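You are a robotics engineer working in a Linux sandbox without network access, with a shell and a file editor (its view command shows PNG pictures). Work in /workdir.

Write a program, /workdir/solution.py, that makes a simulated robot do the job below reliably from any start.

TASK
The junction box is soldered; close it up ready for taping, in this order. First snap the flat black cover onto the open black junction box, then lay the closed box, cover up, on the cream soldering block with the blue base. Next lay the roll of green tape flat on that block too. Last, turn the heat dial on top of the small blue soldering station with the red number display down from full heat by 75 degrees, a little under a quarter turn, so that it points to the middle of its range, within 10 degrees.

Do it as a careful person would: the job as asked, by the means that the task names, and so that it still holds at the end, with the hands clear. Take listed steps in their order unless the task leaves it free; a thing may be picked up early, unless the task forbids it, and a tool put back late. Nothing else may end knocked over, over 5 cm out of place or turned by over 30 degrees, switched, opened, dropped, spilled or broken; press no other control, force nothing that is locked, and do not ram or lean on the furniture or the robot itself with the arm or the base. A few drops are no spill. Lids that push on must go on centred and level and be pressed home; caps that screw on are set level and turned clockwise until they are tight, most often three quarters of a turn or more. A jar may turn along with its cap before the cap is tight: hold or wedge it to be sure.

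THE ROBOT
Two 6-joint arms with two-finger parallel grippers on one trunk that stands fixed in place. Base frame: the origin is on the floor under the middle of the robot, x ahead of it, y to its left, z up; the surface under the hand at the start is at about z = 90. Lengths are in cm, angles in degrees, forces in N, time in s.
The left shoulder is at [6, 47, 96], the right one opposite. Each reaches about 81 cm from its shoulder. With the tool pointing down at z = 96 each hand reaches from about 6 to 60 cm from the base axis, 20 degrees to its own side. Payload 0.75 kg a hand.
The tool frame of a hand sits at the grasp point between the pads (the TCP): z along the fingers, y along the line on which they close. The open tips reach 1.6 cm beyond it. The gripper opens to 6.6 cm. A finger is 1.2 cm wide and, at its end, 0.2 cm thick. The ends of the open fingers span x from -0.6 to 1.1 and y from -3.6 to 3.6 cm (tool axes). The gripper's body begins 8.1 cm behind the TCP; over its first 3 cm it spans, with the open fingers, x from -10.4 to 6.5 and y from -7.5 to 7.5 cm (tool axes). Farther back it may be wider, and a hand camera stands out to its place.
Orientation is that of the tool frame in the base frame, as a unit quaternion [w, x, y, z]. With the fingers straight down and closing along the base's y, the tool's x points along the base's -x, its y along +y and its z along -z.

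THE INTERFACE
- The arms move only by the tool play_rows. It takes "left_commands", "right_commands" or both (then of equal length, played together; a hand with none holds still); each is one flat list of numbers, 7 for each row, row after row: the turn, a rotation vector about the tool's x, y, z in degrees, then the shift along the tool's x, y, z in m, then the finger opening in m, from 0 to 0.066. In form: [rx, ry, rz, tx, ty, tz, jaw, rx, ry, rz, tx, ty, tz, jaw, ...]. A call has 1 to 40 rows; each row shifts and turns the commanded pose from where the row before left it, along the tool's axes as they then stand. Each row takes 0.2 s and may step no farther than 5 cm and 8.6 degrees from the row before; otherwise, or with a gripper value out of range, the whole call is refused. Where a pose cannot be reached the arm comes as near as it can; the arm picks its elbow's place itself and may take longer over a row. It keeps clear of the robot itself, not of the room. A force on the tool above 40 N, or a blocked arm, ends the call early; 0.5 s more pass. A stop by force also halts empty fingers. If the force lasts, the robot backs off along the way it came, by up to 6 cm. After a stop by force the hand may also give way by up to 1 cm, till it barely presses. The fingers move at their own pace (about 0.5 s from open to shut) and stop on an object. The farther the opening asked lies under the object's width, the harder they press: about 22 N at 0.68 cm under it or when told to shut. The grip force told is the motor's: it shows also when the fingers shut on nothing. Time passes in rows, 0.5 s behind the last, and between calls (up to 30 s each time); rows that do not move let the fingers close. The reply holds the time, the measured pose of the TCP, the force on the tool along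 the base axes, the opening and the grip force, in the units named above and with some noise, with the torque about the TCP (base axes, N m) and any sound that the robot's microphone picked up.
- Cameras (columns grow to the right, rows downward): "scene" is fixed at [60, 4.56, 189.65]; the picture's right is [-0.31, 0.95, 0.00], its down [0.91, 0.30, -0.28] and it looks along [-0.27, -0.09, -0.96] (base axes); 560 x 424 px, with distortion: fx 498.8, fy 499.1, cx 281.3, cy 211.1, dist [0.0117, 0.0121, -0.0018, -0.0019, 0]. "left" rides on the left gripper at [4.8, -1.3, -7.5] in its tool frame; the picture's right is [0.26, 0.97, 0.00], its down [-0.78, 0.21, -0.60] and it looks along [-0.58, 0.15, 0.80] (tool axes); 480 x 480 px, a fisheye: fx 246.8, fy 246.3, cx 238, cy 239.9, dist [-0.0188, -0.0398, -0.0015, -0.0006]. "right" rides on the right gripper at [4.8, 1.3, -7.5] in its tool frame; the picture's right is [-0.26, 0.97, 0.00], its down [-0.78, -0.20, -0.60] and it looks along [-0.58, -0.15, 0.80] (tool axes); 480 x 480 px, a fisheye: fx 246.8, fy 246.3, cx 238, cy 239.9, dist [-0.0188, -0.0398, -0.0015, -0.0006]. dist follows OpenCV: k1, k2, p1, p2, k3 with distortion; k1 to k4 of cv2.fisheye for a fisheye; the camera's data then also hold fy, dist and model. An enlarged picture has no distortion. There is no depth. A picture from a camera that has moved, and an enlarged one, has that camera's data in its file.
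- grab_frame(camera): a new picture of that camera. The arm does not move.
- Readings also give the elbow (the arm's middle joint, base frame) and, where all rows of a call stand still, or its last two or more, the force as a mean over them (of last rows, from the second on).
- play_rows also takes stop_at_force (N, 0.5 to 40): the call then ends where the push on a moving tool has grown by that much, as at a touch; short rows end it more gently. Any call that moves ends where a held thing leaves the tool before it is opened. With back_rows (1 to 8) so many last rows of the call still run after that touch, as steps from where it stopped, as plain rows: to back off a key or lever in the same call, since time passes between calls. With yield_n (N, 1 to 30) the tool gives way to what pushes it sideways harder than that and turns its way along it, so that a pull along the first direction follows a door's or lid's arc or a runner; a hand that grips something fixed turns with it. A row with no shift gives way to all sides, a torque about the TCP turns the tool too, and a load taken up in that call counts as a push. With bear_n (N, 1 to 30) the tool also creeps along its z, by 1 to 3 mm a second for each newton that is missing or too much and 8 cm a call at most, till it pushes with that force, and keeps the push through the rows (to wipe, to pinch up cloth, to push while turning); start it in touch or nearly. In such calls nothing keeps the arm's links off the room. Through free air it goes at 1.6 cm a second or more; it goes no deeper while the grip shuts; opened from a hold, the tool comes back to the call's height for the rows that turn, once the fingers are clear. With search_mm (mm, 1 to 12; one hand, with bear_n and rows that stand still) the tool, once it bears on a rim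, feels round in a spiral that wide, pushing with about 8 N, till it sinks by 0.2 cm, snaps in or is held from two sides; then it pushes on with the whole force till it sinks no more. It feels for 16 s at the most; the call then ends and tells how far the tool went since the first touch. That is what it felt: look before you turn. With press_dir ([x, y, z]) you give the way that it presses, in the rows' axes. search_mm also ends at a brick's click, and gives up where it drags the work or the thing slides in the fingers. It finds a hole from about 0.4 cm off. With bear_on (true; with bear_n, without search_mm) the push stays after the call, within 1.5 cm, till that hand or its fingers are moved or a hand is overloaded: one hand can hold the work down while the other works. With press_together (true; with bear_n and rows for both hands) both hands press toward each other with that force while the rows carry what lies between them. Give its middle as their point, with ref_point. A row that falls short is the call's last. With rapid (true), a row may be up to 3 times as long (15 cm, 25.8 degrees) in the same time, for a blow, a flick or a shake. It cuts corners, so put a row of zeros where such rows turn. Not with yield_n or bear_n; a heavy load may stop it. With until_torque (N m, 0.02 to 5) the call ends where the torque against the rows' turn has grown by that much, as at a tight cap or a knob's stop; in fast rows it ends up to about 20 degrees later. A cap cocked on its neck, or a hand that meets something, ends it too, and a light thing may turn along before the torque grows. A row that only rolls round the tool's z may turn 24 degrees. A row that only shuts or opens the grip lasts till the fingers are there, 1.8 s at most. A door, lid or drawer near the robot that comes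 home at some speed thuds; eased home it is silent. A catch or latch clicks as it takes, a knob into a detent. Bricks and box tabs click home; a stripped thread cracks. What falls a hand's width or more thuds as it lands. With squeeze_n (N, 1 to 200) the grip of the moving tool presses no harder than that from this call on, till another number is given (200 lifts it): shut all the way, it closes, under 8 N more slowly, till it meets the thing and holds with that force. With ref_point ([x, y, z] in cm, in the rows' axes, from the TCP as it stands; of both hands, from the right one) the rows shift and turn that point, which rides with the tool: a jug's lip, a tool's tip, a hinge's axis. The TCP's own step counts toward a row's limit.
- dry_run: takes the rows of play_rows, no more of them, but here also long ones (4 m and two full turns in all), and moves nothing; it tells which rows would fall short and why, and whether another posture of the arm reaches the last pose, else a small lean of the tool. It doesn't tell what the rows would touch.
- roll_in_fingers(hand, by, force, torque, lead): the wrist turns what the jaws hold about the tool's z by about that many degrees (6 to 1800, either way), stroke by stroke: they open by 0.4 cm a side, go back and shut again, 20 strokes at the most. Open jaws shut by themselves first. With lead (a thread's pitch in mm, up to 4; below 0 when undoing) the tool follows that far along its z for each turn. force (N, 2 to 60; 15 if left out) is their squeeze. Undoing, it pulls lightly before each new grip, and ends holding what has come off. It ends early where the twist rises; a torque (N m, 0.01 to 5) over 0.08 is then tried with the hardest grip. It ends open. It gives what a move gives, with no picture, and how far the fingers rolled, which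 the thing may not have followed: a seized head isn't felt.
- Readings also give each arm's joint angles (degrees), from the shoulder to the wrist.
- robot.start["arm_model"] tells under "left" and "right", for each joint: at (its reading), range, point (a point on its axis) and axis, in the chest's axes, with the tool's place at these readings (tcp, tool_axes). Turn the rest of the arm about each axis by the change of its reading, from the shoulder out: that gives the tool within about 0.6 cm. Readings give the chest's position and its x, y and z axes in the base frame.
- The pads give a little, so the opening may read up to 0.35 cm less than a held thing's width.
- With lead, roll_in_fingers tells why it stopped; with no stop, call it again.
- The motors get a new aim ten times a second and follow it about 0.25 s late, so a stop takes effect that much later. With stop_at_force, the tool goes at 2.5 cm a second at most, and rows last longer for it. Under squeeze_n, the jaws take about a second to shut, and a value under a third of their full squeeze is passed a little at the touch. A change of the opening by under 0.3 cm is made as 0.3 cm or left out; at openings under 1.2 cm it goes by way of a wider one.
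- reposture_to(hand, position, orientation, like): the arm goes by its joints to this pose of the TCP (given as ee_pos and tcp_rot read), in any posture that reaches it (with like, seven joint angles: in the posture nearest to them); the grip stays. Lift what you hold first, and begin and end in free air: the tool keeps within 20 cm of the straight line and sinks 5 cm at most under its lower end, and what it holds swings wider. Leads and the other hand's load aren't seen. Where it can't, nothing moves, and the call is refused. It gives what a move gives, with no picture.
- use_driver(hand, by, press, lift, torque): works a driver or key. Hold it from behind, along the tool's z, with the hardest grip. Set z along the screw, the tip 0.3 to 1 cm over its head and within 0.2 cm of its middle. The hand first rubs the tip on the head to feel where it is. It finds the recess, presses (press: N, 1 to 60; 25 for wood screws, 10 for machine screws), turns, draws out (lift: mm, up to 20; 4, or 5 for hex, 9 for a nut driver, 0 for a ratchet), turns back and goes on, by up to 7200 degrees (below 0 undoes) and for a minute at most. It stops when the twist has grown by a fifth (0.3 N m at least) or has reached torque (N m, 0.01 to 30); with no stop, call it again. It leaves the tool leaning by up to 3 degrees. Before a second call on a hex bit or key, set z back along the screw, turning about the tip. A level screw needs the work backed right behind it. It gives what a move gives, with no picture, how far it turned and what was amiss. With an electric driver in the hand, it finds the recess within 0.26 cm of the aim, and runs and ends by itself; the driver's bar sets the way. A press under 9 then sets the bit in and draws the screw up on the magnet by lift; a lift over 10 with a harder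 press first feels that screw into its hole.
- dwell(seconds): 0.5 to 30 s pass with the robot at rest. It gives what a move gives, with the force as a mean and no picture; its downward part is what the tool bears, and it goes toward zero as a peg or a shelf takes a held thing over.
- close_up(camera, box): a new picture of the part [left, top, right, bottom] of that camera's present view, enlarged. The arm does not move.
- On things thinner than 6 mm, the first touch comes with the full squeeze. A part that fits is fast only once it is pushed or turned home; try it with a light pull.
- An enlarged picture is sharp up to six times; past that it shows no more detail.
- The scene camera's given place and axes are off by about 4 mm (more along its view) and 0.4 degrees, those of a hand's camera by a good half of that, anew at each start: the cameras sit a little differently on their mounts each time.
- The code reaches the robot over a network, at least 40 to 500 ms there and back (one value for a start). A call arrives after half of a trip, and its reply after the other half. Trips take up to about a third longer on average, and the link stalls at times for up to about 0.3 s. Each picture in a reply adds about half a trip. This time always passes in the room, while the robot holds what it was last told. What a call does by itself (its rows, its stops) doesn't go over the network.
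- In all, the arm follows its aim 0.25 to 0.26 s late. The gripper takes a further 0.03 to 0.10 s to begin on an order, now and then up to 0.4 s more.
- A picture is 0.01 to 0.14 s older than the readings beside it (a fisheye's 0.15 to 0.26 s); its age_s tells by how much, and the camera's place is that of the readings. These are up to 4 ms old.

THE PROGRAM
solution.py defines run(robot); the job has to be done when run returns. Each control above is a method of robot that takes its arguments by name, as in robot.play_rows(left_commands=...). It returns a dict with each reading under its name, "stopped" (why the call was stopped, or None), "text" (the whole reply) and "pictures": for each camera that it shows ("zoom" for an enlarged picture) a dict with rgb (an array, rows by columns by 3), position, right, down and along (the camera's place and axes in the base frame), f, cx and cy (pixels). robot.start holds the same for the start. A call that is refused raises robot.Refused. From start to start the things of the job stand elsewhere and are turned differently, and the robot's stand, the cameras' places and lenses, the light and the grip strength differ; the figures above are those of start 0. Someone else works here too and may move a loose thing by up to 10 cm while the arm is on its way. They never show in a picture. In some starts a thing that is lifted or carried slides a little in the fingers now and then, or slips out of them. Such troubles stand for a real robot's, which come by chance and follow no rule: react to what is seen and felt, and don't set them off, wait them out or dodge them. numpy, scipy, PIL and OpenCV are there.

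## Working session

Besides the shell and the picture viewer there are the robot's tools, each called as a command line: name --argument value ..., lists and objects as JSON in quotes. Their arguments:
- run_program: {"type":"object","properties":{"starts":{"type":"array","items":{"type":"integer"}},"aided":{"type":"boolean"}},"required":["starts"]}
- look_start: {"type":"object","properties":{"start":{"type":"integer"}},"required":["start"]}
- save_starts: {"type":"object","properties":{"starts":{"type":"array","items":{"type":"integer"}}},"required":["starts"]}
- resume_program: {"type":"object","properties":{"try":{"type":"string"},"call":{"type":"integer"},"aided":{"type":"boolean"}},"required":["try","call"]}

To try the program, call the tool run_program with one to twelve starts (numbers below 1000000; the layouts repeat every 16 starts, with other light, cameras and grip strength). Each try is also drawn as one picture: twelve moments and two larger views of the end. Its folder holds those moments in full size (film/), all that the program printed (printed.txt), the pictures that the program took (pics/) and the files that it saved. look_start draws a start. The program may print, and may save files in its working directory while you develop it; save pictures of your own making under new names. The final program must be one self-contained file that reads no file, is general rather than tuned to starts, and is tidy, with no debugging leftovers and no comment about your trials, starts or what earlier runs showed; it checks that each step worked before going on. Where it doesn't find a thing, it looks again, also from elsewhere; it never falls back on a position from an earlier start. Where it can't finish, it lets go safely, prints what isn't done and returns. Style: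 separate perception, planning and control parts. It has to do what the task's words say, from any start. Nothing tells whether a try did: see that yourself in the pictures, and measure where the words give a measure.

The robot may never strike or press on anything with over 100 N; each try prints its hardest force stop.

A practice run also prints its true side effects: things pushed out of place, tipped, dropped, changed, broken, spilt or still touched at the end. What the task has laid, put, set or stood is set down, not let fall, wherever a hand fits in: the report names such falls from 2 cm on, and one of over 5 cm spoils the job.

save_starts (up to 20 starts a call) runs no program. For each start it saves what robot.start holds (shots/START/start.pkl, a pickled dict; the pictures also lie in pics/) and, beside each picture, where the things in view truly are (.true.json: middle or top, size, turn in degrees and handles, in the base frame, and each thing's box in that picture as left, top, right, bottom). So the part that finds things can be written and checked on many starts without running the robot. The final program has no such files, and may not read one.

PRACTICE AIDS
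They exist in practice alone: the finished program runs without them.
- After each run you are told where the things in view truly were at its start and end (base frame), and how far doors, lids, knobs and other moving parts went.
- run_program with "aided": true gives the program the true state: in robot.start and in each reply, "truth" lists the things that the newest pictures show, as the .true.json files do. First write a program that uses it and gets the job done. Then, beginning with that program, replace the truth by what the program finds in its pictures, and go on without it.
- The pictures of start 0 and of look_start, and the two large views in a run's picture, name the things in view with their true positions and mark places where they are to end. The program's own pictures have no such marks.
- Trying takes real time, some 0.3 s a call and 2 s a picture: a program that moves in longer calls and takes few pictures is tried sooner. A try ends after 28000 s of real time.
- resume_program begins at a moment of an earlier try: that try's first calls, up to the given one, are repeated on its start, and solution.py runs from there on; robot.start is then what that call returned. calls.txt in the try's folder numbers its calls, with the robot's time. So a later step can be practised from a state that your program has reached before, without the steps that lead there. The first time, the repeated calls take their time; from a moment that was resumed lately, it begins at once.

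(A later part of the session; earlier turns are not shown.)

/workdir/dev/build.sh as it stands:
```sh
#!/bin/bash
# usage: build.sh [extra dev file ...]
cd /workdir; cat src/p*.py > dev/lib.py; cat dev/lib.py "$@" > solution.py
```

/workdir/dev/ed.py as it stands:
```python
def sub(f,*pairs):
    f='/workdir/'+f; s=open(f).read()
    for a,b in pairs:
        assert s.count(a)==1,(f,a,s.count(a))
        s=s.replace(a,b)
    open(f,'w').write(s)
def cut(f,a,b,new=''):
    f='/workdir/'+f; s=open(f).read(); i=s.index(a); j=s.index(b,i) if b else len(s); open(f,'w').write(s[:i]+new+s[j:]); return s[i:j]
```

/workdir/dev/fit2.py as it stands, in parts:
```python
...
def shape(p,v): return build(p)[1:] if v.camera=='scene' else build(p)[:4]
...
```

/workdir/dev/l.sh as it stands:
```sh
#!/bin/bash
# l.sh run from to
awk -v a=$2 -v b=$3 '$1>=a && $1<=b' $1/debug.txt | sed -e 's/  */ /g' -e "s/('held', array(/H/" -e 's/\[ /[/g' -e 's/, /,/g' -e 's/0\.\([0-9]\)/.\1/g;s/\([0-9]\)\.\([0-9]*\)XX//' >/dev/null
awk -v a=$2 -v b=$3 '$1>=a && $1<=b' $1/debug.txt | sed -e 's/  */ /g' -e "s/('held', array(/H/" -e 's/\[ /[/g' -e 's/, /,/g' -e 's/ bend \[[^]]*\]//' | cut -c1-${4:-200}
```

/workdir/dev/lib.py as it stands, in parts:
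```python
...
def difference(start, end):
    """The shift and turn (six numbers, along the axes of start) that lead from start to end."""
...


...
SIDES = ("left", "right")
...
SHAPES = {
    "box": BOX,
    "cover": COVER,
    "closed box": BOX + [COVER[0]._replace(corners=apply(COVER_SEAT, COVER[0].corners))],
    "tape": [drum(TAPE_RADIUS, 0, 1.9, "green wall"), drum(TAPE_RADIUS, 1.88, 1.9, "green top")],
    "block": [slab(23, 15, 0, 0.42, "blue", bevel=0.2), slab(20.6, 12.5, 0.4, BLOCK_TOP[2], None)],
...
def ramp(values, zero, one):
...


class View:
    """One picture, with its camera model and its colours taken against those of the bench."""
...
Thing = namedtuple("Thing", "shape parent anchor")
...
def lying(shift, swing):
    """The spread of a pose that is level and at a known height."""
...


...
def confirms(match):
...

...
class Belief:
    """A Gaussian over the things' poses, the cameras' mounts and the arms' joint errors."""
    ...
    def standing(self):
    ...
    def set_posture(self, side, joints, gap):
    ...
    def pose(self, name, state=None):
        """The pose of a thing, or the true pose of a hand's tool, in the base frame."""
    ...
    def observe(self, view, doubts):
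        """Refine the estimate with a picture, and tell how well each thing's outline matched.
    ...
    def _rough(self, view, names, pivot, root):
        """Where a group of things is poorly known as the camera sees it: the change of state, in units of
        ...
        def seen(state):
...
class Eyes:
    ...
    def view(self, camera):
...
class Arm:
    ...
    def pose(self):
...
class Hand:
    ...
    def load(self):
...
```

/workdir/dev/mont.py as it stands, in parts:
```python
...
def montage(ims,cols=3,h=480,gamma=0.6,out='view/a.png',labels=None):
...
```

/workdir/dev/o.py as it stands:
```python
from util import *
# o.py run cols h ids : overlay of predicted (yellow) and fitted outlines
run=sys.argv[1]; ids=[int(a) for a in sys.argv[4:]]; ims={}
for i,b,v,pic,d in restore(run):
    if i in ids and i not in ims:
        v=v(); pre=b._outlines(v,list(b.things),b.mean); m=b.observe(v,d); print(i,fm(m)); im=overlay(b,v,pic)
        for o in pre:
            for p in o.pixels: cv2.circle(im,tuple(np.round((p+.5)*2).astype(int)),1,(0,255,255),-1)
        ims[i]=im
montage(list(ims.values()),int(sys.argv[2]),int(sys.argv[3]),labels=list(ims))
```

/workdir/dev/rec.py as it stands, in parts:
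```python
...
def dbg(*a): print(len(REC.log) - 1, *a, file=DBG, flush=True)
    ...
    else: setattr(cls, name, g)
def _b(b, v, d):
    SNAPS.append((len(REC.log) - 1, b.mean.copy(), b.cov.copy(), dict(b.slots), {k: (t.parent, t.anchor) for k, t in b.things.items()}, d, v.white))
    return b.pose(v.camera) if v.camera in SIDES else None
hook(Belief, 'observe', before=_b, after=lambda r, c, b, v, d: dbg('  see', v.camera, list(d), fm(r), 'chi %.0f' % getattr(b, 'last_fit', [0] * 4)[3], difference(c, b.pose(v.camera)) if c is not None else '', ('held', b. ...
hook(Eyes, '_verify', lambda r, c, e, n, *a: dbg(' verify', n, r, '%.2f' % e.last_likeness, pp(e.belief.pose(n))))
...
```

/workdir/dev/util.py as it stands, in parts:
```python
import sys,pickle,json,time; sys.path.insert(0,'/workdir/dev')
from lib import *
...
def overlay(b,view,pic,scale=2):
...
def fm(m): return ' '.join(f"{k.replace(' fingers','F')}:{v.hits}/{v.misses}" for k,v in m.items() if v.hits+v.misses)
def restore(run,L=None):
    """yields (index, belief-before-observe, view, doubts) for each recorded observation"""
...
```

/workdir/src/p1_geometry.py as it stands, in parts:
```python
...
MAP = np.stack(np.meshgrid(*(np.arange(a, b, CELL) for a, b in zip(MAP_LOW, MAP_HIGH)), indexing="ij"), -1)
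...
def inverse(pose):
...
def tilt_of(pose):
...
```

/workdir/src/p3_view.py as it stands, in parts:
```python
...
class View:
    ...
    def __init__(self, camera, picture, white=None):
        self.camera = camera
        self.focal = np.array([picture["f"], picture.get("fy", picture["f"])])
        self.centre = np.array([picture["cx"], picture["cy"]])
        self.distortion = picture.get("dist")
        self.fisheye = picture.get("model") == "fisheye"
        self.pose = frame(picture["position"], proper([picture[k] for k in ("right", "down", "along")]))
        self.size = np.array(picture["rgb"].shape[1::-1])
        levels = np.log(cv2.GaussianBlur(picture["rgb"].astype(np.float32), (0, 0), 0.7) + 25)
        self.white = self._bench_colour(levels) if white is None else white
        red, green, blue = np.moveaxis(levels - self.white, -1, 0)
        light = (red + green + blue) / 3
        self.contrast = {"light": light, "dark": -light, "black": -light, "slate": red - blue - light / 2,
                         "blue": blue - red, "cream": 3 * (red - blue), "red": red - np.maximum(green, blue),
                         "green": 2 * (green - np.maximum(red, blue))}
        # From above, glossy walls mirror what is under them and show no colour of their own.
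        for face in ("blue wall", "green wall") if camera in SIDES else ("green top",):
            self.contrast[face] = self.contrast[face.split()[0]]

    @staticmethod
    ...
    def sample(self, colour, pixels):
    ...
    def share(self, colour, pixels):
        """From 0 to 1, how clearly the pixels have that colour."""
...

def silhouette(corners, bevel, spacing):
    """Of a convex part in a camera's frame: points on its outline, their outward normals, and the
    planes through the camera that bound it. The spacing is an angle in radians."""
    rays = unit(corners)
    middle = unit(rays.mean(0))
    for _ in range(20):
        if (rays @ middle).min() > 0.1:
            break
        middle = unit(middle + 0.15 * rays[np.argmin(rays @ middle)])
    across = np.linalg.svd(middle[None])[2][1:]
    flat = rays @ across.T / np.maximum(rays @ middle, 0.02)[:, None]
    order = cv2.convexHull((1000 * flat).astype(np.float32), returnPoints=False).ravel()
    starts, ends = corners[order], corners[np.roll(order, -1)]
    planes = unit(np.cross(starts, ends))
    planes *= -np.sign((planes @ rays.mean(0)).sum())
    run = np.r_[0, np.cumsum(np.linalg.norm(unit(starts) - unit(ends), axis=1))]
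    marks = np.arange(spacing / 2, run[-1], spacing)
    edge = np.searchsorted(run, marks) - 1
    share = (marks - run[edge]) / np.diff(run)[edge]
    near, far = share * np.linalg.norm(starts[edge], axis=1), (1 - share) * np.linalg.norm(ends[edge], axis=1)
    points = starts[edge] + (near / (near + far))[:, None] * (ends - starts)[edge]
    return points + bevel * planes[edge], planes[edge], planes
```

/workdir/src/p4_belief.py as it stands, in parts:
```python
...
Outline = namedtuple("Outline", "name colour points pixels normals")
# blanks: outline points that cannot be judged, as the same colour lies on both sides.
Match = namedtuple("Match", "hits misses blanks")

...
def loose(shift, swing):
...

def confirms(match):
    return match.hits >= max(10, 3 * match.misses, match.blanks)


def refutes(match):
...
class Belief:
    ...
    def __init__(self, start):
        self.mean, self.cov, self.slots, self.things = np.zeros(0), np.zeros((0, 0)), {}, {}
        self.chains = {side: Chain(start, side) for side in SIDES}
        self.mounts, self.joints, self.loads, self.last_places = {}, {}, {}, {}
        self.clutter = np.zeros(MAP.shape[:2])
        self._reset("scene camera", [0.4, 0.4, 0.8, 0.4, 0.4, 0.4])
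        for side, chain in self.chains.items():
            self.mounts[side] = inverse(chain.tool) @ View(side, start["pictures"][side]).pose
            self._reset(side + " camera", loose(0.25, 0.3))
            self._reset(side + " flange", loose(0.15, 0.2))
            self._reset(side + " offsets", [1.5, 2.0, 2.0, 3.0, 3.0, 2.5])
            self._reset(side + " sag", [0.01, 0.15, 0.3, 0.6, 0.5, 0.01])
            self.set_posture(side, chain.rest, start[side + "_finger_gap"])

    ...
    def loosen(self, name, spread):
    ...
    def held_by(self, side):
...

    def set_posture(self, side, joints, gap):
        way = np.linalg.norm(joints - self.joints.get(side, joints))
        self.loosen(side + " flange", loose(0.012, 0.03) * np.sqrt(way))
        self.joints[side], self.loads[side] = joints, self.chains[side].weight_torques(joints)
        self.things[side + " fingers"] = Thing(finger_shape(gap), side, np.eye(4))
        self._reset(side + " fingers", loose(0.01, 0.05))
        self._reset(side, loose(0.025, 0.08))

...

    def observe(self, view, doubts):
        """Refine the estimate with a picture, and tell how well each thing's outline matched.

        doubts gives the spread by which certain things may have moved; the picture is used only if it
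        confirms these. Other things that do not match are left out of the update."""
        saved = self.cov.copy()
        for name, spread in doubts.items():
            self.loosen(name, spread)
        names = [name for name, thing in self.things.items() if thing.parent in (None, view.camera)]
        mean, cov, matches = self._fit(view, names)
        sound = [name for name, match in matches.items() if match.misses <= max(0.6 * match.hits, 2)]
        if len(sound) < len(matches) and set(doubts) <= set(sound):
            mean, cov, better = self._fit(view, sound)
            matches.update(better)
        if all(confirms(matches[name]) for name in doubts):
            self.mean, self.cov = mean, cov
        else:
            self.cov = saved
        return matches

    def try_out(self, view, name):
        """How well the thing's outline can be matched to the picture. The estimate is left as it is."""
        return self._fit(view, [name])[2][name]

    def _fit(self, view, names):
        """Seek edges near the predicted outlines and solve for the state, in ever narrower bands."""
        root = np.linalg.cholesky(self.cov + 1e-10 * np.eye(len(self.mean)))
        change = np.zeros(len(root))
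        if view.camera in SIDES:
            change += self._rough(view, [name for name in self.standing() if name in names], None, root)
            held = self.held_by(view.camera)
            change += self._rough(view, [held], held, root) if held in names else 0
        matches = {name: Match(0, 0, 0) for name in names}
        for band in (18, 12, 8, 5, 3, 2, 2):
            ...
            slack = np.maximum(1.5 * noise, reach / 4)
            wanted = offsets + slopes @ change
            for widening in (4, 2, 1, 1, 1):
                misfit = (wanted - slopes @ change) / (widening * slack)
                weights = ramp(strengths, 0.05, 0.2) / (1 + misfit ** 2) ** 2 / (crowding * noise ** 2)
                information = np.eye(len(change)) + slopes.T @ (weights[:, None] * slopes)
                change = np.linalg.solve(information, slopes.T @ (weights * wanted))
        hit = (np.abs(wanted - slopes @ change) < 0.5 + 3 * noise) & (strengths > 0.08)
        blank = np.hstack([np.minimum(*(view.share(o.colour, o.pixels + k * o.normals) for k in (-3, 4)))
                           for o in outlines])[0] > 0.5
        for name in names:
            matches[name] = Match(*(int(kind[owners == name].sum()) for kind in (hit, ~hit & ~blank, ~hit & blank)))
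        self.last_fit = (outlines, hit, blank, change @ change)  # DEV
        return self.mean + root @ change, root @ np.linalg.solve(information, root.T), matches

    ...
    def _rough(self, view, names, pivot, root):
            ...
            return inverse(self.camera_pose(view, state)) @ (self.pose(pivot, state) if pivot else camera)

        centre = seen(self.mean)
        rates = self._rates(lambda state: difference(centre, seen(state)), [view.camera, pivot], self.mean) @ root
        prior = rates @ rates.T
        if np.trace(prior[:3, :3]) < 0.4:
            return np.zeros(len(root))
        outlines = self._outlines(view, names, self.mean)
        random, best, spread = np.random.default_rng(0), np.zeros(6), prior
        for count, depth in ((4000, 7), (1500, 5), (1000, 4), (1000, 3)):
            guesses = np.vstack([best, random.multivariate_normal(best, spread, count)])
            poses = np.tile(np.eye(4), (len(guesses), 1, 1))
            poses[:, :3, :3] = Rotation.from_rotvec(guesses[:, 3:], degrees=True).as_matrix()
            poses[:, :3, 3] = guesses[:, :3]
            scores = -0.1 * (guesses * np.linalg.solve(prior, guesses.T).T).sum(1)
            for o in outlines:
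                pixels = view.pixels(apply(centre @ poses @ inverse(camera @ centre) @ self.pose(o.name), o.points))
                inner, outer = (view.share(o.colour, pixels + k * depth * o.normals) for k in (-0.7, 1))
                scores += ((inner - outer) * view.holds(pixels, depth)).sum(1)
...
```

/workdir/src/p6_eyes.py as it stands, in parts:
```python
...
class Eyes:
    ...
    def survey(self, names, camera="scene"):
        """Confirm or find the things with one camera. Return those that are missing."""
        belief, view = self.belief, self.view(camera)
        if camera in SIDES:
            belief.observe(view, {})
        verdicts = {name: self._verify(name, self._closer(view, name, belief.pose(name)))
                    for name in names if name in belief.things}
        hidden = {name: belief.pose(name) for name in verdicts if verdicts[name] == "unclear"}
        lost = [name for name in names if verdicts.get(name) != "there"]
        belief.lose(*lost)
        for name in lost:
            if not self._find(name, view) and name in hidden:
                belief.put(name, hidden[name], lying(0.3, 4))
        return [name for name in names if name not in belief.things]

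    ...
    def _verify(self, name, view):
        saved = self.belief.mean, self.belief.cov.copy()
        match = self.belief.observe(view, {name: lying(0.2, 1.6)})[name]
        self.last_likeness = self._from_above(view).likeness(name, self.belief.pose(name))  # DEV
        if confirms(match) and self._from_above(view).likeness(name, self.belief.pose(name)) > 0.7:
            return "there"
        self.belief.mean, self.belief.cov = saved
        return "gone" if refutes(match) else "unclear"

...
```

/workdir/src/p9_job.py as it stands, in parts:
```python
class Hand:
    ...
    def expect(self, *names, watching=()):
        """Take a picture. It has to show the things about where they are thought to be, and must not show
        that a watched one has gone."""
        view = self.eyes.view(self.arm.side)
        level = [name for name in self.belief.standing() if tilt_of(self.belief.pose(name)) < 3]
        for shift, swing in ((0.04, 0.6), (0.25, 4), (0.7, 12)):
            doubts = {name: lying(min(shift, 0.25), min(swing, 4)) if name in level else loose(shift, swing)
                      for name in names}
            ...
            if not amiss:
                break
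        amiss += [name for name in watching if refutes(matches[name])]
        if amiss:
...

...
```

View /workdir/view/b.png

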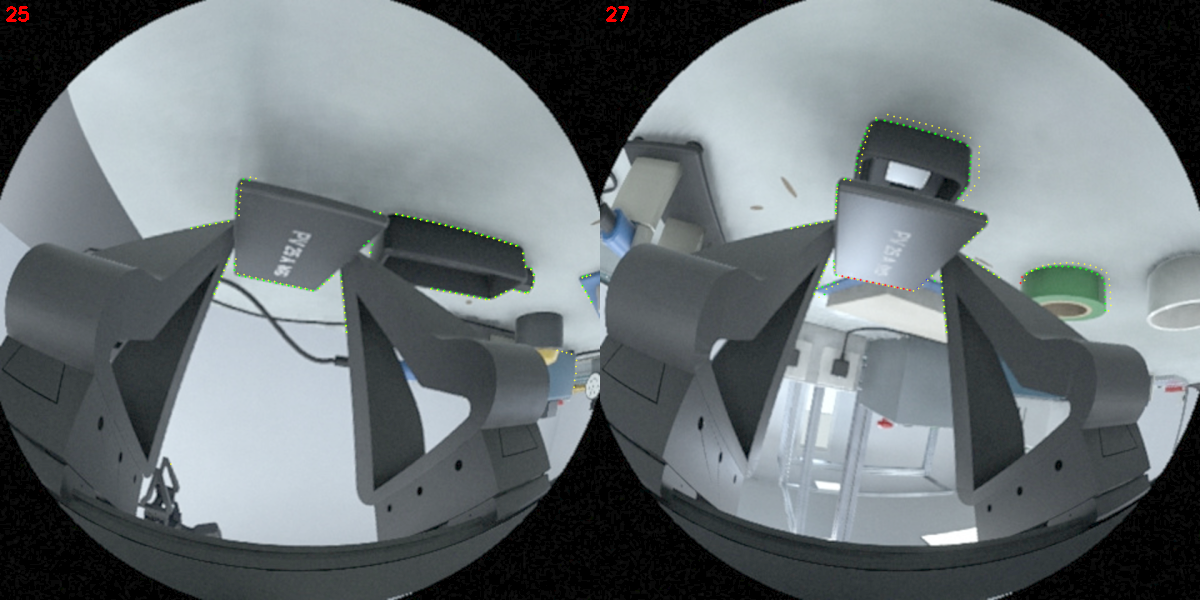

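View /workdir/view/a.png

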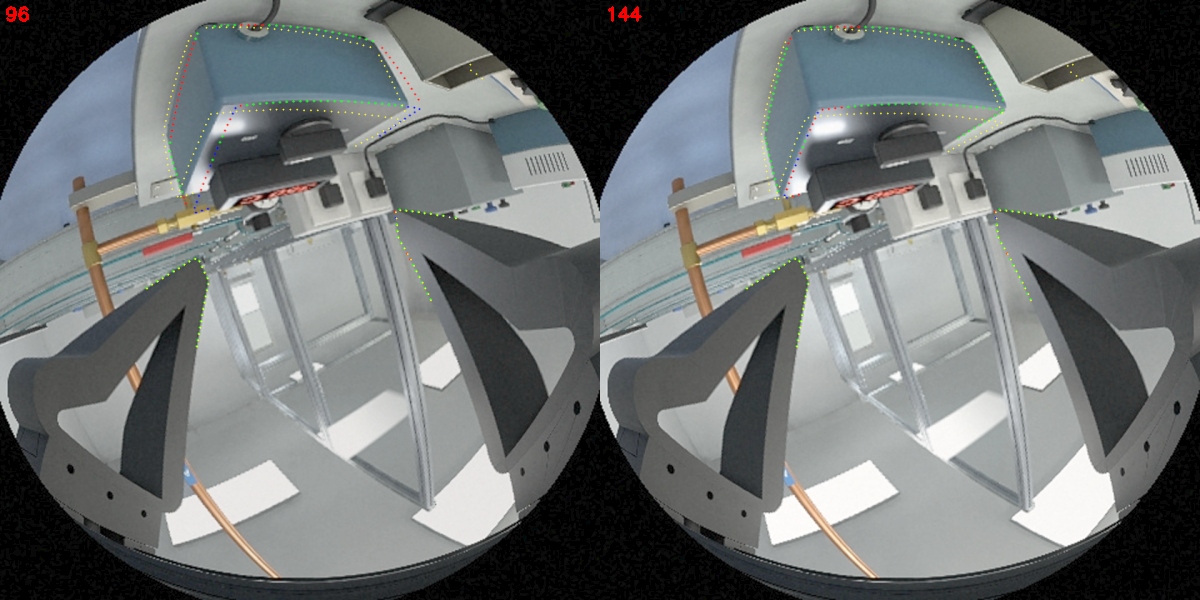

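```bash
cd /workdir && dev/l.sh runs/028_start210 37 46 190; cat > dev/t3.py <<'E'
from util import *
import lib
run='runs/028_start213'; done=set(); ims=[]
for i,b,v,pic,d in restore(run):
    if i in (96,) and i not in done:
        done.add(i); v=v(); m0,c0=b.mean.copy(),b.cov.copy(); _rng=np.random.default_rng
        for seed in range(8):
            np.random.default_rng=lambda s=0: _rng(seed)
            b.mean,b.cov=m0.copy(),c0.copy(); p=b.pose('right'); root=np.linalg.cholesky(b.cov+1e-10*np.eye(len(m0)))
            ch=b._rough(v,b.standing(),None,root); m=b.observe(v,d); print(seed,fm(m),difference(p,b.pose('right',m0+root@ch)))
        b._rough=lambda v,n,p,r: np.zeros(len(r)); b.mean,b.cov=m0.copy(),c0.copy(); print('none',fm(b.observe(v,d)))
        for c in ('blue wall','slate'): ims.append(cv2.cvtColor((255*ramp(v.contrast[c],*v.LEVELS.get(c,(0.15,0.4)))).astype(np.uint8),cv2.COLOR_GRAY2BGR))
montage(ims,2,480)
E
python3 dev/t3.py
```

```text
37 mv l [33.78 5.86 91.83] err [0.45 -0.68 2.17] F [3.7,-18.3,33.1] 3.78
38 mv l [33.78 5.86 91.83] err [0.4 -0.37 2.2 ] F [3.5,-14.7,30.1] 3.78
39 !! None stopped in row 6 (left hand): the force on the tool passed its limit at 40 N (the readings are from after the stop); the commanded pose is now the measured one
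39 SETBACK the left arm stopped: stopped in row 6 (left hand): the force on the tool passed its limit at 40 N (the readings are from after the stop); the commanded pose is now the measured o
40 grip 0.0 3.78
41 PLAN aside (47.42,26.62,90.00 h164 t0)
42 mv l [34.16 5.57 94.57] err [-0.01 -0.2 0.45] F [0.4,-0.5,-8.6] 3.78
42 way [34.15 5.36 95.02] [39.5 10.72 95.02] [44.33 19.18 95.02] [46.21 26.52 95.02] [46.21 26.52 92.93]
43 mv l [46.21 26.52 92.93] err [0.01 0.08 1.3 ] F [-3.9,-0.3,25.1] 3.78
44 mv l [46.21 26.52 91.83] err [0.11 0.07 2.28] F [-4.3,1.5,31.7] 3.78
45 mv l [46.21 26.52 91.83] err [0.54 -0.29 2.24] F [-12.2,7.9,19.9] 3.78
46 mv l [46.21 26.52 91.83] err [-0.02 -0.15 1.21] F [-0.7,-0.2,22.7] 3.6
0 rightF:46/3 station:58/42 [-0.62 -1.68 -1.27 -3.04  0.78  4.63]
1 rightF:46/3 station:58/42 [-0.66 -1.72 -1.27 -3.11  1.04  4.68]
2 rightF:46/3 station:62/42 [-0.37 -0.87 -2.51  0.37 -0.17  2.57]
3 rightF:46/3 block:0/1 station:93/18 [-0.61 -1.8  -1.42 -3.72  0.44  4.72]
4 rightF:46/3 station:62/42 [-0.48 -1.27 -1.59 -1.83 -0.01  4.19]
5 rightF:46/3 station:55/43 [-0.56 -1.54 -1.19 -2.48  0.69  4.48]
6 rightF:46/3 block:0/1 station:93/20 [-0.25 -1.01 -2.26 -0.62 -0.96  2.3 ]
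7 rightF:46/3 station:59/43 [-0.64 -1.56 -1.15 -2.69  1.1   4.29]
none rightF:46/3 station:56/42
```

View /workdir/view/a.png

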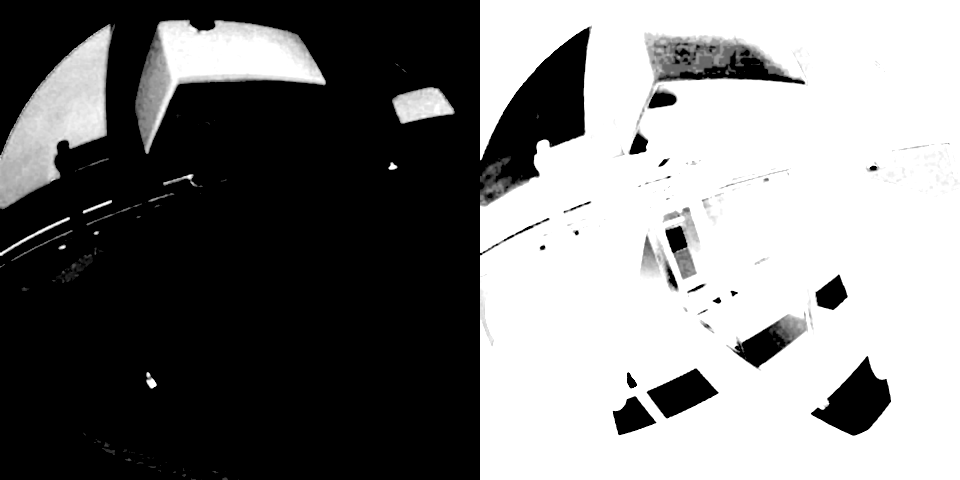

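```bash
cd /workdir && cat > dev/cache.py <<'E'
# cache the first belief of each hand-camera check
from util import *
import glob,os
os.makedirs('dev/cache',exist_ok=True)
for run in sys.argv[1:]:
    f='dev/cache/'+os.path.basename(run)+'.pkl'
    if os.path.exists(f): continue
    L=load(run); out=[]; seen=set()
    for i,b,v,pic,d in restore(run,L):
        cam=list(L[i][2].get('pictures',{None:0}))[0]
        if cam in SIDES and i not in seen:
            seen.add(i)
            if d and 'fingers' not in list(d)[0]:
                out.append((i,cam,b.mean,b.cov,b.slots,{k:(t.parent,t.anchor) for k,t in b.things.items()},b.joints,{s:[e[2] for e in L[:i+1] if 'left_ee_pos' in e[2]][-1][s+'_finger_gap'] for s in SIDES},pic,list(d)))
    st={k:v for k,v in L[0][2].items()}
    pickle.dump((st,out),open(f,'wb'))
E
cat >> dev/util.py <<'E'

def cached(f,want=lambda i,names,held:True):
    st,out=pickle.load(open(f,'rb')); b=None
    for i,cam,mean,cov,slots,things,joints,gaps,pic,names in out:
        if not want(i,names,any(p==cam and k in SHAPES for k,(p,a) in things.items())): continue
        b=b or Belief(st); b.things={}
        b.mean,b.cov,b.slots=mean.copy(),cov.copy(),dict(slots)
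        for s in SIDES: b.set_posture(s,joints[s],gaps[s])
        b.mean,b.cov=mean.copy(),cov.copy()
        for k,(p,a) in things.items():
            if k in SHAPES: b.things[k]=Thing(SHAPES[k],p,a)
        yield i,b,View(cam,pic),pic,names
E
df -h /workdir | tail -1; (python3 dev/cache.py runs/02[0-2]_* & python3 dev/cache.py runs/019_* runs/027_* runs/028_*; wait); ls dev/cache | wc -l; du -sh dev/cache
```

```text
/dev/vda        252G  5.6G   76G   7% /
52
778M	dev/cache
```

```bash
cd /workdir && cat > dev/t4.py <<'E'
from util import *
import glob
from multiprocessing import Pool
def job(f):
    rows=[]
    for i,b,v,pic,names in cached(f,lambda i,n,h:n==['station']):
        m0,c0=b.mean.copy(),b.cov.copy(); s0=v.contrast['slate']; r=[]
        for var in (0,1,2):
            b.mean,b.cov=m0.copy(),c0.copy()
            v.contrast['slate']=[s0,-v.contrast['blue'],-v.contrast['blue']-v.contrast['light']/6][var]
            m=b.observe(v,{'station':lying(0.04,0.6)})['station']
            r.append((m,(inverse(b.pose('station'))@b.pose(v.camera))[:3,3],b.last_fit[3]))
        rows.append((f[10:-4],i,r))
    return rows
if __name__=='__main__':
    R=sum(Pool(2).map(job,sorted(glob.glob('dev/cache/*'))),[])
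    for var in (0,1,2):
        M=np.array([r[2][var][0] for r in R]); D=np.array([np.linalg.norm(r[2][var][1]-r[2][0][1]) for r in R])
        print(var,len(R),'fail',[(r[0],r[1],tuple(r[2][var][0])) for r in R if not confirms(r[2][var][0])],'miss ratio',np.percentile(M[:,1]/M[:,0],(50,90,97)),'blank',np.percentile(M[:,2]/M[:,0],(50,90,100)),'diff',np.percentile(D,(50,90,96)),'chi',np.percentile([r[2][var][2] for r in R],(50,90,100)))
E
export OMP_NUM_THREADS=1 OPENBLAS_NUM_THREADS=1; time python3 dev/t4.py
```

```text
0 104 fail [('021_start9', 92, (43, 47, 32)), ('022_start21', 94, (53, 43, 27)), ('022_start25', 106, (43, 46, 29)), ('028_start213', 96, (62, 42, 21)), ('028_start213', 108, (60, 46, 19)), ('028_start213', 120, (70, 41, 13)), ('028_start213', 132, (65, 43, 18))] miss ratio [0.1  0.21 0.76] blank [0.1  0.27 0.74] diff [0. 0. 0.] chi [ 8.1  18.93 46.37]
1 104 fail [] miss ratio [0.08 0.15 0.19] blank [0.13 0.15 0.24] diff [0.1  0.25 0.96] chi [ 7.25 16.38 24.2 ]
2 104 fail [('020_start10', 97, (80, 27, 10))] miss ratio [0.07 0.15 0.27] blank [0.13 0.15 0.2 ] diff [0.06 0.18 0.86] chi [ 7.22 16.46 23.85]
real	1m46.776s
user	3m23.782s
sys	0m2.028s
```

```bash
cd /workdir && python3 - <<'E'
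import sys; sys.path.insert(0,'/workdir/dev')
from ed import *
sub('src/p3_view.py',("""        self.contrast = {"light": light, "dark": -light, "black": -light, "slate": red - blue - light / 2,
                         "blue": blue - red, "cream": 3 * (red - blue), "red": red - np.maximum(green, blue),
                         "green": 2 * (green - np.maximum(red, blue))}
        # From above, glossy walls mirror what is under them and show no colour of their own.
        for face in ("blue wall", "green wall") if camera in SIDES else ("green top",):
            self.contrast[face] = self.contrast[face.split()[0]]
""","""        greenness = 2 * (green - np.maximum(red, blue))
        self.contrast = {"light": light, "dark": -light, "black": -light, "blue": blue - red, "green": greenness,
                         "cream": 3 * (red - blue), "red": red - np.maximum(green, blue)}
        # Glossy faces act as mirrors when seen at a slant: walls from above, and tops from a hand.
        if camera in SIDES:
            self.contrast |= {"blue wall": blue - red, "green wall": greenness, "slate": red - blue}
        else:
            self.contrast |= {"green top": greenness, "slate": red - blue - light / 2}
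"""))
sub('src/p4_belief.py',("""        blank = np.hstack([np.minimum(*(view.share(o.colour, o.pixels + k * o.normals) for k in (-3, 4)))
                           for o in outlines])[0] > 0.5
""","""        blank = np.hstack([view.blanks(o.colour, o.pixels, o.normals) for o in outlines])
"""),("# blanks: outline points that cannot be judged, as the same colour lies on both sides.\n","# blanks: outline points that cannot be judged.\n"))
sub('src/p3_view.py',("""

def silhouette(""","""
    def blanks(self, colour, pixels, normals):
        \"\"\"Where an outline cannot show: that colour lies on both sides, or glare turns the step round.\"\"\"
        inner, outer = (self.share(colour, pixels + k * normals)[0] for k in (-3, 4))
        before, after = (self.sample(colour, pixels + k * normals)[0] for k in (-2, 2))
        return (np.minimum(inner, outer) > 0.5) | (after - before > 0.1) & (colour == "dark")


def silhouette("""))
E
dev/build.sh dev/rec.py; cat > dev/t5.py <<'E'
from util import *
import glob
from multiprocessing import Pool
def job(f):
    rows=[]
    for i,b,v,pic,names in cached(f,lambda i,n,h:n!=['station']):
        held=b.held_by(v.camera)
        m=b.observe(v,{n:(loose if n==held else lying)(0.04,0.6) for n in names})
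        rows+=[(f[10:-4],i,n,n==held,tuple(m[n]),round(b.last_fit[3])) for n in names]
    return rows
if __name__=='__main__':
    R=sum(Pool(2).map(job,sorted(glob.glob('dev/cache/*'))),[]); print(len(R))
    for r in R:
        h,m,k=r[4]
        if m>0.15*h or k>0.6*h or h<22: print(*r)
E
export OMP_NUM_THREADS=1 OPENBLAS_NUM_THREADS=1; time python3 dev/t5.py
```

```text
890
019_start2 25 box False (18, 0, 0) 21
019_start2 28 box False (19, 0, 0) 17
019_start4 79 tape False (49, 23, 0) 2
020_start10 27 box False (20, 0, 0) 2
020_start10 51 closed box True (38, 8, 8) 4
020_start5 25 box False (19, 0, 0) 5
020_start5 27 box False (20, 0, 0) 1
020_start5 53 closed box True (45, 28, 1) 4
020_start6 64 tape False (47, 11, 0) 3
020_start8 53 closed box True (61, 10, 21) 17
020_start8 55 closed box True (52, 27, 13) 9
021_start1 68 tape False (46, 13, 0) 4
021_start1 74 tape False (62, 10, 0) 4
021_start12 53 closed box True (34, 24, 31) 15
021_start14 67 tape False (50, 8, 0) 1
021_start15 25 box False (21, 0, 0) 1
021_start15 27 box False (20, 0, 0) 1
021_start3 59 closed box True (23, 49, 22) 11
021_start9 25 box False (15, 0, 0) 8
021_start9 27 box False (15, 0, 0) 1
022_start17 69 tape False (45, 15, 0) 6
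022_start18 25 box False (19, 0, 0) 15
022_start18 28 box False (20, 0, 0) 3
022_start18 36 box False (20, 0, 0) 7
022_start18 37 box False (20, 0, 0) 4
022_start20 93 tape True (31, 20, 0) 12
022_start21 26 box False (19, 0, 0) 9
022_start21 28 box False (19, 0, 0) 2
022_start22 190 closed box False (27, 2, 32) 16
022_start22 192 closed box False (20, 13, 30) 12
022_start22 214 closed box False (27, 0, 28) 10
022_start22 216 closed box False (6, 13, 47) 1
022_start22 235 closed box False (25, 0, 30) 13
022_start22 237 closed box False (6, 14, 44) 1
022_start22 257 closed box False (26, 0, 30) 11
022_start22 259 closed box False (6, 16, 42) 1
022_start22 278 closed box False (26, 0, 30) 11
022_start22 280 closed box False (4, 14, 44) 1
022_start22 300 closed box False (26, 0, 31) 10
022_start22 302 closed box False (6, 14, 44) 1
022_start22 323 closed box False (25, 0, 30) 11
022_start22 325 closed box False (6, 14, 43) 1
022_start22 344 closed box False (18, 0, 40) 5
022_start22 346 closed box False (6, 12, 45) 2
022_start22 367 closed box False (27, 0, 30) 12
022_start22 369 closed box False (7, 14, 41) 0
022_start22 387 closed box False (17, 0, 41) 5
022_start22 389 closed box False (4, 13, 46) 3
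022_start24 25 cover True (41, 22, 0) 49
022_start25 70 tape False (0, 69, 0) 6
022_start25 81 tape False (51, 9, 0) 4
022_start26 25 box False (17, 0, 0) 2
022_start26 27 box False (18, 0, 0) 2
022_start26 53 closed box True (37, 9, 7) 3
022_start26 55 closed box True (35, 7, 10) 6
027_start22 76 tape False (0, 60, 6) 2
027_start30 26 box False (16, 0, 0) 11
027_start30 28 box False (16, 0, 0) 3
027_start30 70 tape False (47, 11, 0) 4
027_start31 26 box False (19, 0, 0) 1
027_start31 28 box False (20, 0, 0) 0
027_start31 72 tape False (0, 68, 0) 1
027_start38 68 tape False (45, 14, 0) 3
027_start47 29 box False (20, 0, 0) 0
027_start48 53 closed box True (53, 8, 8) 2
027_start49 72 tape False (45, 13, 0) 5
027_start50 28 box False (20, 0, 0) 35
027_start50 31 box False (21, 0, 0) 8
028_start206 69 tape False (46, 12, 0) 2
028_start207 26 box False (20, 0, 0) 1
028_start207 28 box False (20, 0, 0) 1
028_start209 26 cover True (39, 8, 6) 1
028_start209 67 tape False (46, 11, 0) 8
028_start210 27 cover True (18, 1, 14) 6
028_start210 66 cover False (14, 10, 22) 52
028_start210 77 cover False (13, 11, 22) 40
028_start210 88 cover False (14, 10, 22) 36
028_start210 129 cover False (15, 20, 21) 40
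028_start210 168 cover False (13, 9, 20) 67
028_start210 235 cover False (15, 19, 21) 53
028_start210 329 cover False (13, 21, 23) 62
028_start212 27 box False (21, 0, 0) 3
028_start212 29 box False (19, 0, 0) 2
028_start213 27 box False (19, 0, 0) 4
028_start213 29 box False (21, 0, 0) 2
028_start214 55 closed box True (23, 29, 47) 3
028_start214 73 tape False (44, 15, 0) 2
028_start214 75 tape False (2, 56, 8) 0
028_start214 86 tape False (49, 10, 0) 2
real	4m47.581s
user	9m13.180s
sys	0m2.672s
```

```bash
cd /workdir && cat > dev/t6.py <<'E'
from util import *
ims=[];lab=[]
for a in sys.argv[3:]:
    r,k=a.split(':')
    for i,b,v,pic,names in cached(f'dev/cache/{r}.pkl',lambda i,n,h:i==int(k)):
        held=b.held_by(v.camera); m=b.observe(v,{n:(loose if n==held else lying)(0.04,0.6) for n in names}); print(a,fm(m))
        ims.append(overlay(b,v,pic)[40:640,180:780]); lab.append(a)
montage(ims,int(sys.argv[1]),int(sys.argv[2]),labels=lab)
E
python3 dev/t6.py 3 440 019_start4:79 022_start17:69 022_start20:93 022_start24:25 020_start8:55 028_start209:26; for a in 019_start4:79 022_start20:93 022_start24:25 020_start8:55 020_start5:53 028_start214:55 021_start12:53; do dev/l.sh runs/${a%:*} ${a#*:} ${a#*:} 230 | grep see | tail -1; done
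```

```text
019_start4:79 leftF:21/0 block:23/0 station:7/1 tape:49/23
022_start17:69 leftF:43/0 block:28/0 tape:45/15 closed box:11/0
022_start20:93 leftF:8/0 block:73/0 station:2/15 tape:31/20 closed box:7/0
022_start24:25 leftF:30/0 block:27/0 station:23/20 box:28/0 cover:41/22
020_start8:55 leftF:16/0 block:25/0 station:18/3 closed box:52/27
028_start209:26 rightF:30/0 station:0/8 box:39/0 cover:39/8
79 see left ['tape'] leftF:20/0/0 block:22/0/0 station:7/0/1 tape:49/22/0 chi 4 [0. 0. 0. 0. 0. 0.] 
93 see left ['tape'] leftF:8/0/0 block:72/0/0 station:2/13/2 tape:48/1/0 closed box:4/0/1 chi 9 [-0.08 -0. 0.06 0.27 -0.13 0.27] H[0.51,-0.37,-0.29,-6.38,-4.66,1.02]))
25 see left ['cover','box'] leftF:28/0/0 block:28/0/0 station:25/12/4 box:24/1/0 cover:55/0/0 chi 16 [-0.23 0.45 0.34 -0.48 -0.31 -0.23] H[-0.07,0.12,-0.55,-0.12,2.63,-0.16]))
55 see left ['closed box'] leftF:20/0/0 block:25/0/0 station:18/0/3 closed box:79/0/0 chi 15 [-0.03 0.48 -0.11 -0.13 -0.11 -0.01] H[-0.07,0.05,0.08,0.33,0.02,-0.18]))
53 see left ['closed box'] leftF:19/0/0 block:27/0/0 station:13/0/3 closed box:64/0/0 chi 8 [-0.03 0.21 -0.13 -0.02 0.17 -0.16] H[0.01,-0.05,0.02,-0.66,-0.03,-0.1 ]))
55 see left ['closed box'] leftF:26/0/5 closed box:88/0/0 chi 29 [-0. -0. 0. -0. 0. -0.] H[-0.22,0.01,-1.36,0.81,-0.17,-0.07]))
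53 see left ['closed box'] leftF:23/0/0 block:22/0/0 station:14/0/2 closed box:75/0/6 chi 24 [-0.12 0.22 -0.13 -0.08 0.2 -0.2 ] H[-0.44,-0.18,-0.68,-3.57,12.69,0.36]))
```

View /workdir/view/a.png

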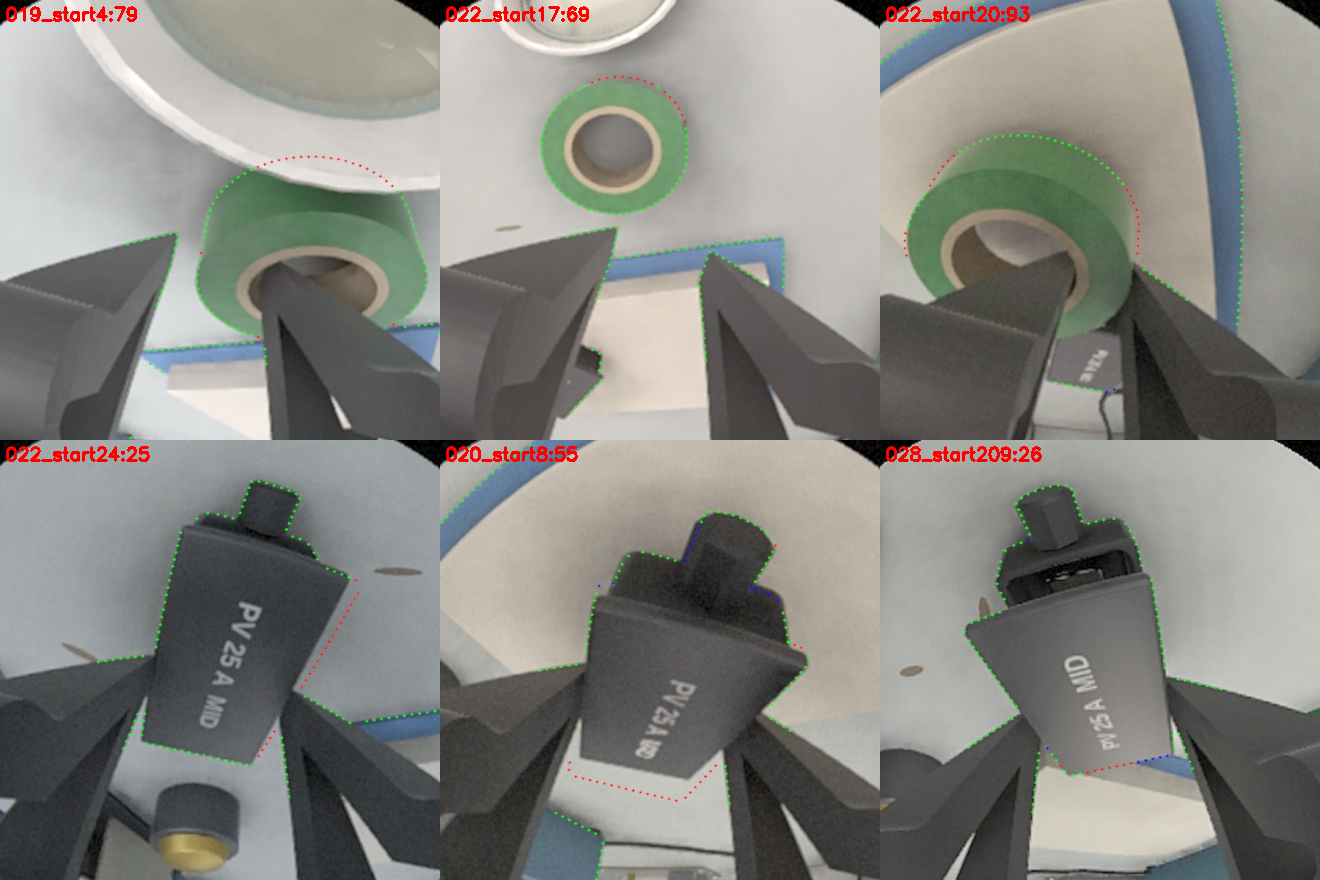

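```bash
cd /workdir && python3 - <<'E'
import sys; sys.path.insert(0,'/workdir/dev')
from ed import *
sub('src/p4_belief.py',("""def confirms(match):
    return match.hits >= max(10, 3 * match.misses, match.blanks)
""","""def pinched(shift, swing, axis):
    \"\"\"The spread of a pose that can only slide between two jaws and swivel about their axis.\"\"\"
    return np.r_[shift * np.sqrt(1.01 - axis ** 2), swing * np.sqrt(0.01 + axis ** 2)]


def flaw(match):
    return (match.misses + 0.4 * match.blanks) / match.hits if match.hits >= 10 else np.inf
"""))
cut('src/p4_belief.py','    def observe(','    def try_out(','''    def observe(self, view, *doubts):
        """Refine the estimate with a picture. Return the things in doubt that it does not confirm, and how
        well each thing's outline matched.

        Each of doubts gives spreads by which certain things may have moved, the smallest first; a later one
        has to fit clearly better. The picture is used only if it confirms all these things."""
        fits = []
        for rank, spreads in enumerate(doubts or [{}]):
            mean, cov, matches = self._fit_sound(view, spreads)
            flaws = {name: flaw(matches[name]) + 0.15 * rank for name in spreads}
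            fits.append((max(flaws.values(), default=0), rank, flaws, mean, cov, matches))
            if min(fits)[0] <= 0.15 * (rank + 1):
                break
        _, _, flaws, mean, cov, matches = min(fits)
        self.last_rank = min(fits)[1], [f[5] for f in fits]  # DEV
        unconfirmed = [name for name in flaws if flaws[name] > 0.55]
        if not unconfirmed:
            self.mean, self.cov = mean, cov
        return unconfirmed, matches

''')
sub('src/p4_belief.py',('''    def _fit(self, view, names):
''','''    def _fit_sound(self, view, spreads):
        """A fit with those spreads added, which leaves out any other thing that does not match."""
        saved = self.cov.copy()
        for name, spread in spreads.items():
            self.loosen(name, spread)
        names = [name for name, thing in self.things.items() if thing.parent in (None, view.camera)]
        mean, cov, matches = self._fit(view, names)
        sound = [name for name, match in matches.items() if match.misses <= max(0.6 * match.hits, 2)]
        if len(sound) < len(matches) and set(spreads) <= set(sound):
            mean, cov, better = self._fit(view, sound)
            matches.update(better)
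        self.cov = saved
        return mean, cov, matches

    def _fit(self, view, names):
'''),
("        random, best, spread = np.random.default_rng(0), np.zeros(6), prior\n","        best, spread = np.zeros(6), prior\n"),
("np.vstack([best, random.multivariate_normal(","np.vstack([best, self.random.multivariate_normal("),
("        self.clutter = np.zeros(MAP.shape[:2])\n","        self.clutter, self.random = np.zeros(MAP.shape[:2]), np.random.default_rng(0)\n"),
('''    def set_posture(''','''    def play(self, name, shift, swing):
        """The spread of a move of that size, as far as the thing is free to make it."""
        pose, hand = self.pose(name), self.things[name].parent
        if hand:
            return loose(0.04, 0.6) + pinched(shift, swing, self.pose(hand)[:3, 1] @ pose[:3, :3])
        if tilt_of(pose) > 3:
            return loose(0.04 + shift, 0.6 + swing)
        return lying(0.04 + min(shift, 0.2), 0.6 + min(swing, 3.5))

    def set_posture('''))
sub('src/p6_eyes.py',("            belief.observe(view, {})\n","            belief.observe(view)\n"),
("""        match = self.belief.observe(view, {name: lying(0.2, 1.6)})[name]
""","""        unconfirmed, matches = self.belief.observe(view, {name: lying(0.2, 1.6)})
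"""),("        if confirms(match) and self._from_above","        if not unconfirmed and self._from_above"),
("if refutes(match) else","if refutes(matches[name]) else"))
cut('src/p9_job.py','        view = self.eyes.view(self.arm.side)\n        level','        amiss += [','''        doubts = [{name: self.belief.play(name, shift, swing) for name in names}
                  for shift, swing in ((0, 0), (0.25, 4), (0.7, 12))]
        amiss, matches = self.belief.observe(self.eyes.view(self.arm.side), *doubts)
''')
sub('dev/rec.py',("def _b(b, v, d):\n","def _b(b, v, d={}, *more):\n"),("after=lambda r, c, b, v, d: dbg('  see', v.camera, list(d), fm(r),","after=lambda r, c, b, v, d={}, *more: dbg('  see', v.camera, list(d), fm(r[1]), 'RUNG%d' % b.last_rank[0] * (b.last_rank[0] > 0), 'NO' * bool(r[0]),"))
sub('dev/o.py',("m=b.observe(v,d);","m=b.observe(v,d)[1];"))
sub('dev/t6.py',("for n in names}); print","for n in names})[1]; print"))
E
grep -n "confirms" src/*; dev/build.sh dev/rec.py; (python3 dev/cache.py runs/025_* & python3 dev/cache.py runs/026_* runs/024_start3[369]; wait); cat > dev/t5.py <<'E'
from util import *
import glob
from multiprocessing import Pool
def job(f):
    rows=[]
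    for i,b,v,pic,names in cached(f,lambda i,n,h:n!=['station'] and not ('022_start22' in f and i>195) and not ('210' in f and i>80) and i<200):
        held=b.held_by(v.camera); h0=inverse(b.pose(v.camera))@b.pose(held) if held else None
        no,m=b.observe(v,*[{n:b.play(n,*r) for n in names} for r in ((0,0),(0.25,4),(0.7,12))]); k,M=b.last_rank
        if k or no or max(flaw(m[n]) for n in names)>0.3:
            rows.append(f"{f[10:-4]} {i} {names} rung {k} {'NO' if no else ''} "+' | '.join(' '.join('%d/%d/%d'%x[n] for n in names) for x in M)+(f" {difference(h0,inverse(b.pose(v.camera))@b.pose(held)).round(1)}" if held else ''))
    return rows
if __name__=='__main__':
    print('\n'.join(sum(Pool(2).map(job,sorted(glob.glob('dev/cache/*')),1),[])))
E
export OMP_NUM_THREADS=1 OPENBLAS_NUM_THREADS=1; time python3 dev/t5.py | sed -e 's/  */ /g' -e "s/'//g" -e 's/_start/_/'
```

```text
src/p4_belief.py:146:        has to fit clearly better. The picture is used only if it confirms all these things."""
019_4 79 [tape] rung 0 49/23/0 | 48/24/0 | 48/24/0
020_5 53 [closed box] rung 1 45/28/1 | 69/0/0 [-0.1 0. -0.3 0.3 6.4 0.3]
020_8 53 [closed box] rung 0 61/10/21 | 59/9/23 | 60/9/22 [-0.2 0.1 0.4 -1.4 7.5 -1.9]
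020_8 55 [closed box] rung 1 52/27/13 | 89/0/0 [ 0.2 -0. -0.4 1.9 -7.4 1.5]
021_12 53 [closed box] rung 1 34/24/31 | 84/0/7 [-0.3 -0.1 -0.7 -2.2 10.4 0.7]
021_3 59 [closed box] rung 1 23/49/22 | 89/0/1 [-0.1 -0.1 -1.6 -1.7 2.3 0.7]
022_17 69 [tape] rung 0 45/15/0 | 46/15/0 | 46/15/0
022_20 93 [tape] rung 1 31/20/0 | 49/1/0 [ 0.1 -0.3 -0.3 -6. -3.7 1.3]
022_22 190 [closed box] rung 0 27/2/32 | 32/1/30 | 32/1/30
022_22 192 [closed box] rung 1 20/13/30 | 32/1/27 | 32/1/27
022_24 25 [cover, box] rung 1 41/22/0 28/0/0 | 58/0/0 25/0/1 [-0. -0. -0.6 -0.5 2.4 0. ]
022_25 70 [tape] rung 0 NO 0/69/0 | 6/62/0 | 6/62/0
022_26 53 [closed box] rung 2 37/9/7 | 40/8/7 | 48/0/1 [-0.3 0.2 -0.9 1.5 16.9 3.8]
022_26 55 [closed box] rung 0 35/7/10 | 37/5/8 | 35/6/7 [-0. 0. -0. 0.1 0.5 0.1]
024_33 94 [closed box] rung 1 43/21/16 | 63/13/4 | 63/13/4
024_33 100 [closed box] rung 1 58/8/9 | 77/0/1 [ 0.2 -0.1 0.1 -6.5 0.2 0.1]
024_39 143 [closed box] rung 1 32/17/21 | 66/1/0
024_39 158 [closed box] rung 1 37/10/23 | 66/0/1
024_39 173 [closed box] rung 1 42/12/16 | 67/1/0
025_40 70 [cover] rung 1 52/9/2 | 60/1/2
025_42 154 [closed box] rung 2 8/46/28 | 38/27/19 | 84/0/1 [-0.6 0. -0.9 -0.1 8. 7.5]
025_43 63 [cover] rung 2 35/14/13 | 36/8/15 | 53/2/5
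026_43 52 [box] rung 1 10/3/0 | 11/0/1 [-0.1 0. -0.3 -0.2 -2.4 -0.7]
026_43 112 [box] rung 1 40/20/13 | 71/0/0 [ 0. 0. -0.5 -0.2 0.5 -0.2]
026_43 141 [box] rung 1 67/14/1 | 81/0/0 [ 0. 0. -0.4 0. -0.7 -0. ]
026_46 80 [cover, box] rung 1 43/5/10 28/0/0 | 57/0/0 26/0/0 [-0. 0. -0.4 -0. 1.7 0.1]
026_46 147 [closed box] rung 2 NO 17/19/38 | 15/23/34 | 24/8/23
026_46 149 [closed box] rung 0 NO 4/4/24 | 2/4/26 | 5/0/35
027_22 76 [tape] rung 0 NO 0/60/6 | 7/49/9 | 7/49/9
027_31 72 [tape] rung 0 NO 0/68/0 | 0/68/0 | 0/68/0
027_38 68 [tape] rung 0 45/14/0 | 43/16/0 | 43/16/0
028_210 27 [cover, box] rung 0 18/1/14 31/0/0 | 24/2/10 32/0/0 | 23/4/9 32/0/0 [ 0.1 0. 0. -0. -0. -0.2]
028_210 66 [cover] rung 1 NO 13/11/22 | 14/8/22 | 14/9/22
028_210 77 [cover] rung 1 NO 13/11/22 | 14/9/22 | 14/9/21
028_214 55 [closed box] rung 1 23/29/47 | 87/0/0 [-0.2 -0. -1.4 0.6 -0.1 -0. ]
028_214 73 [tape] rung 0 44/15/0 | 46/14/0 | 46/14/0
028_214 75 [tape] rung 0 NO 2/56/8 | 6/47/8 | 6/47/8
real	6m38.176s
user	12m45.426s
sys	0m2.232s
```

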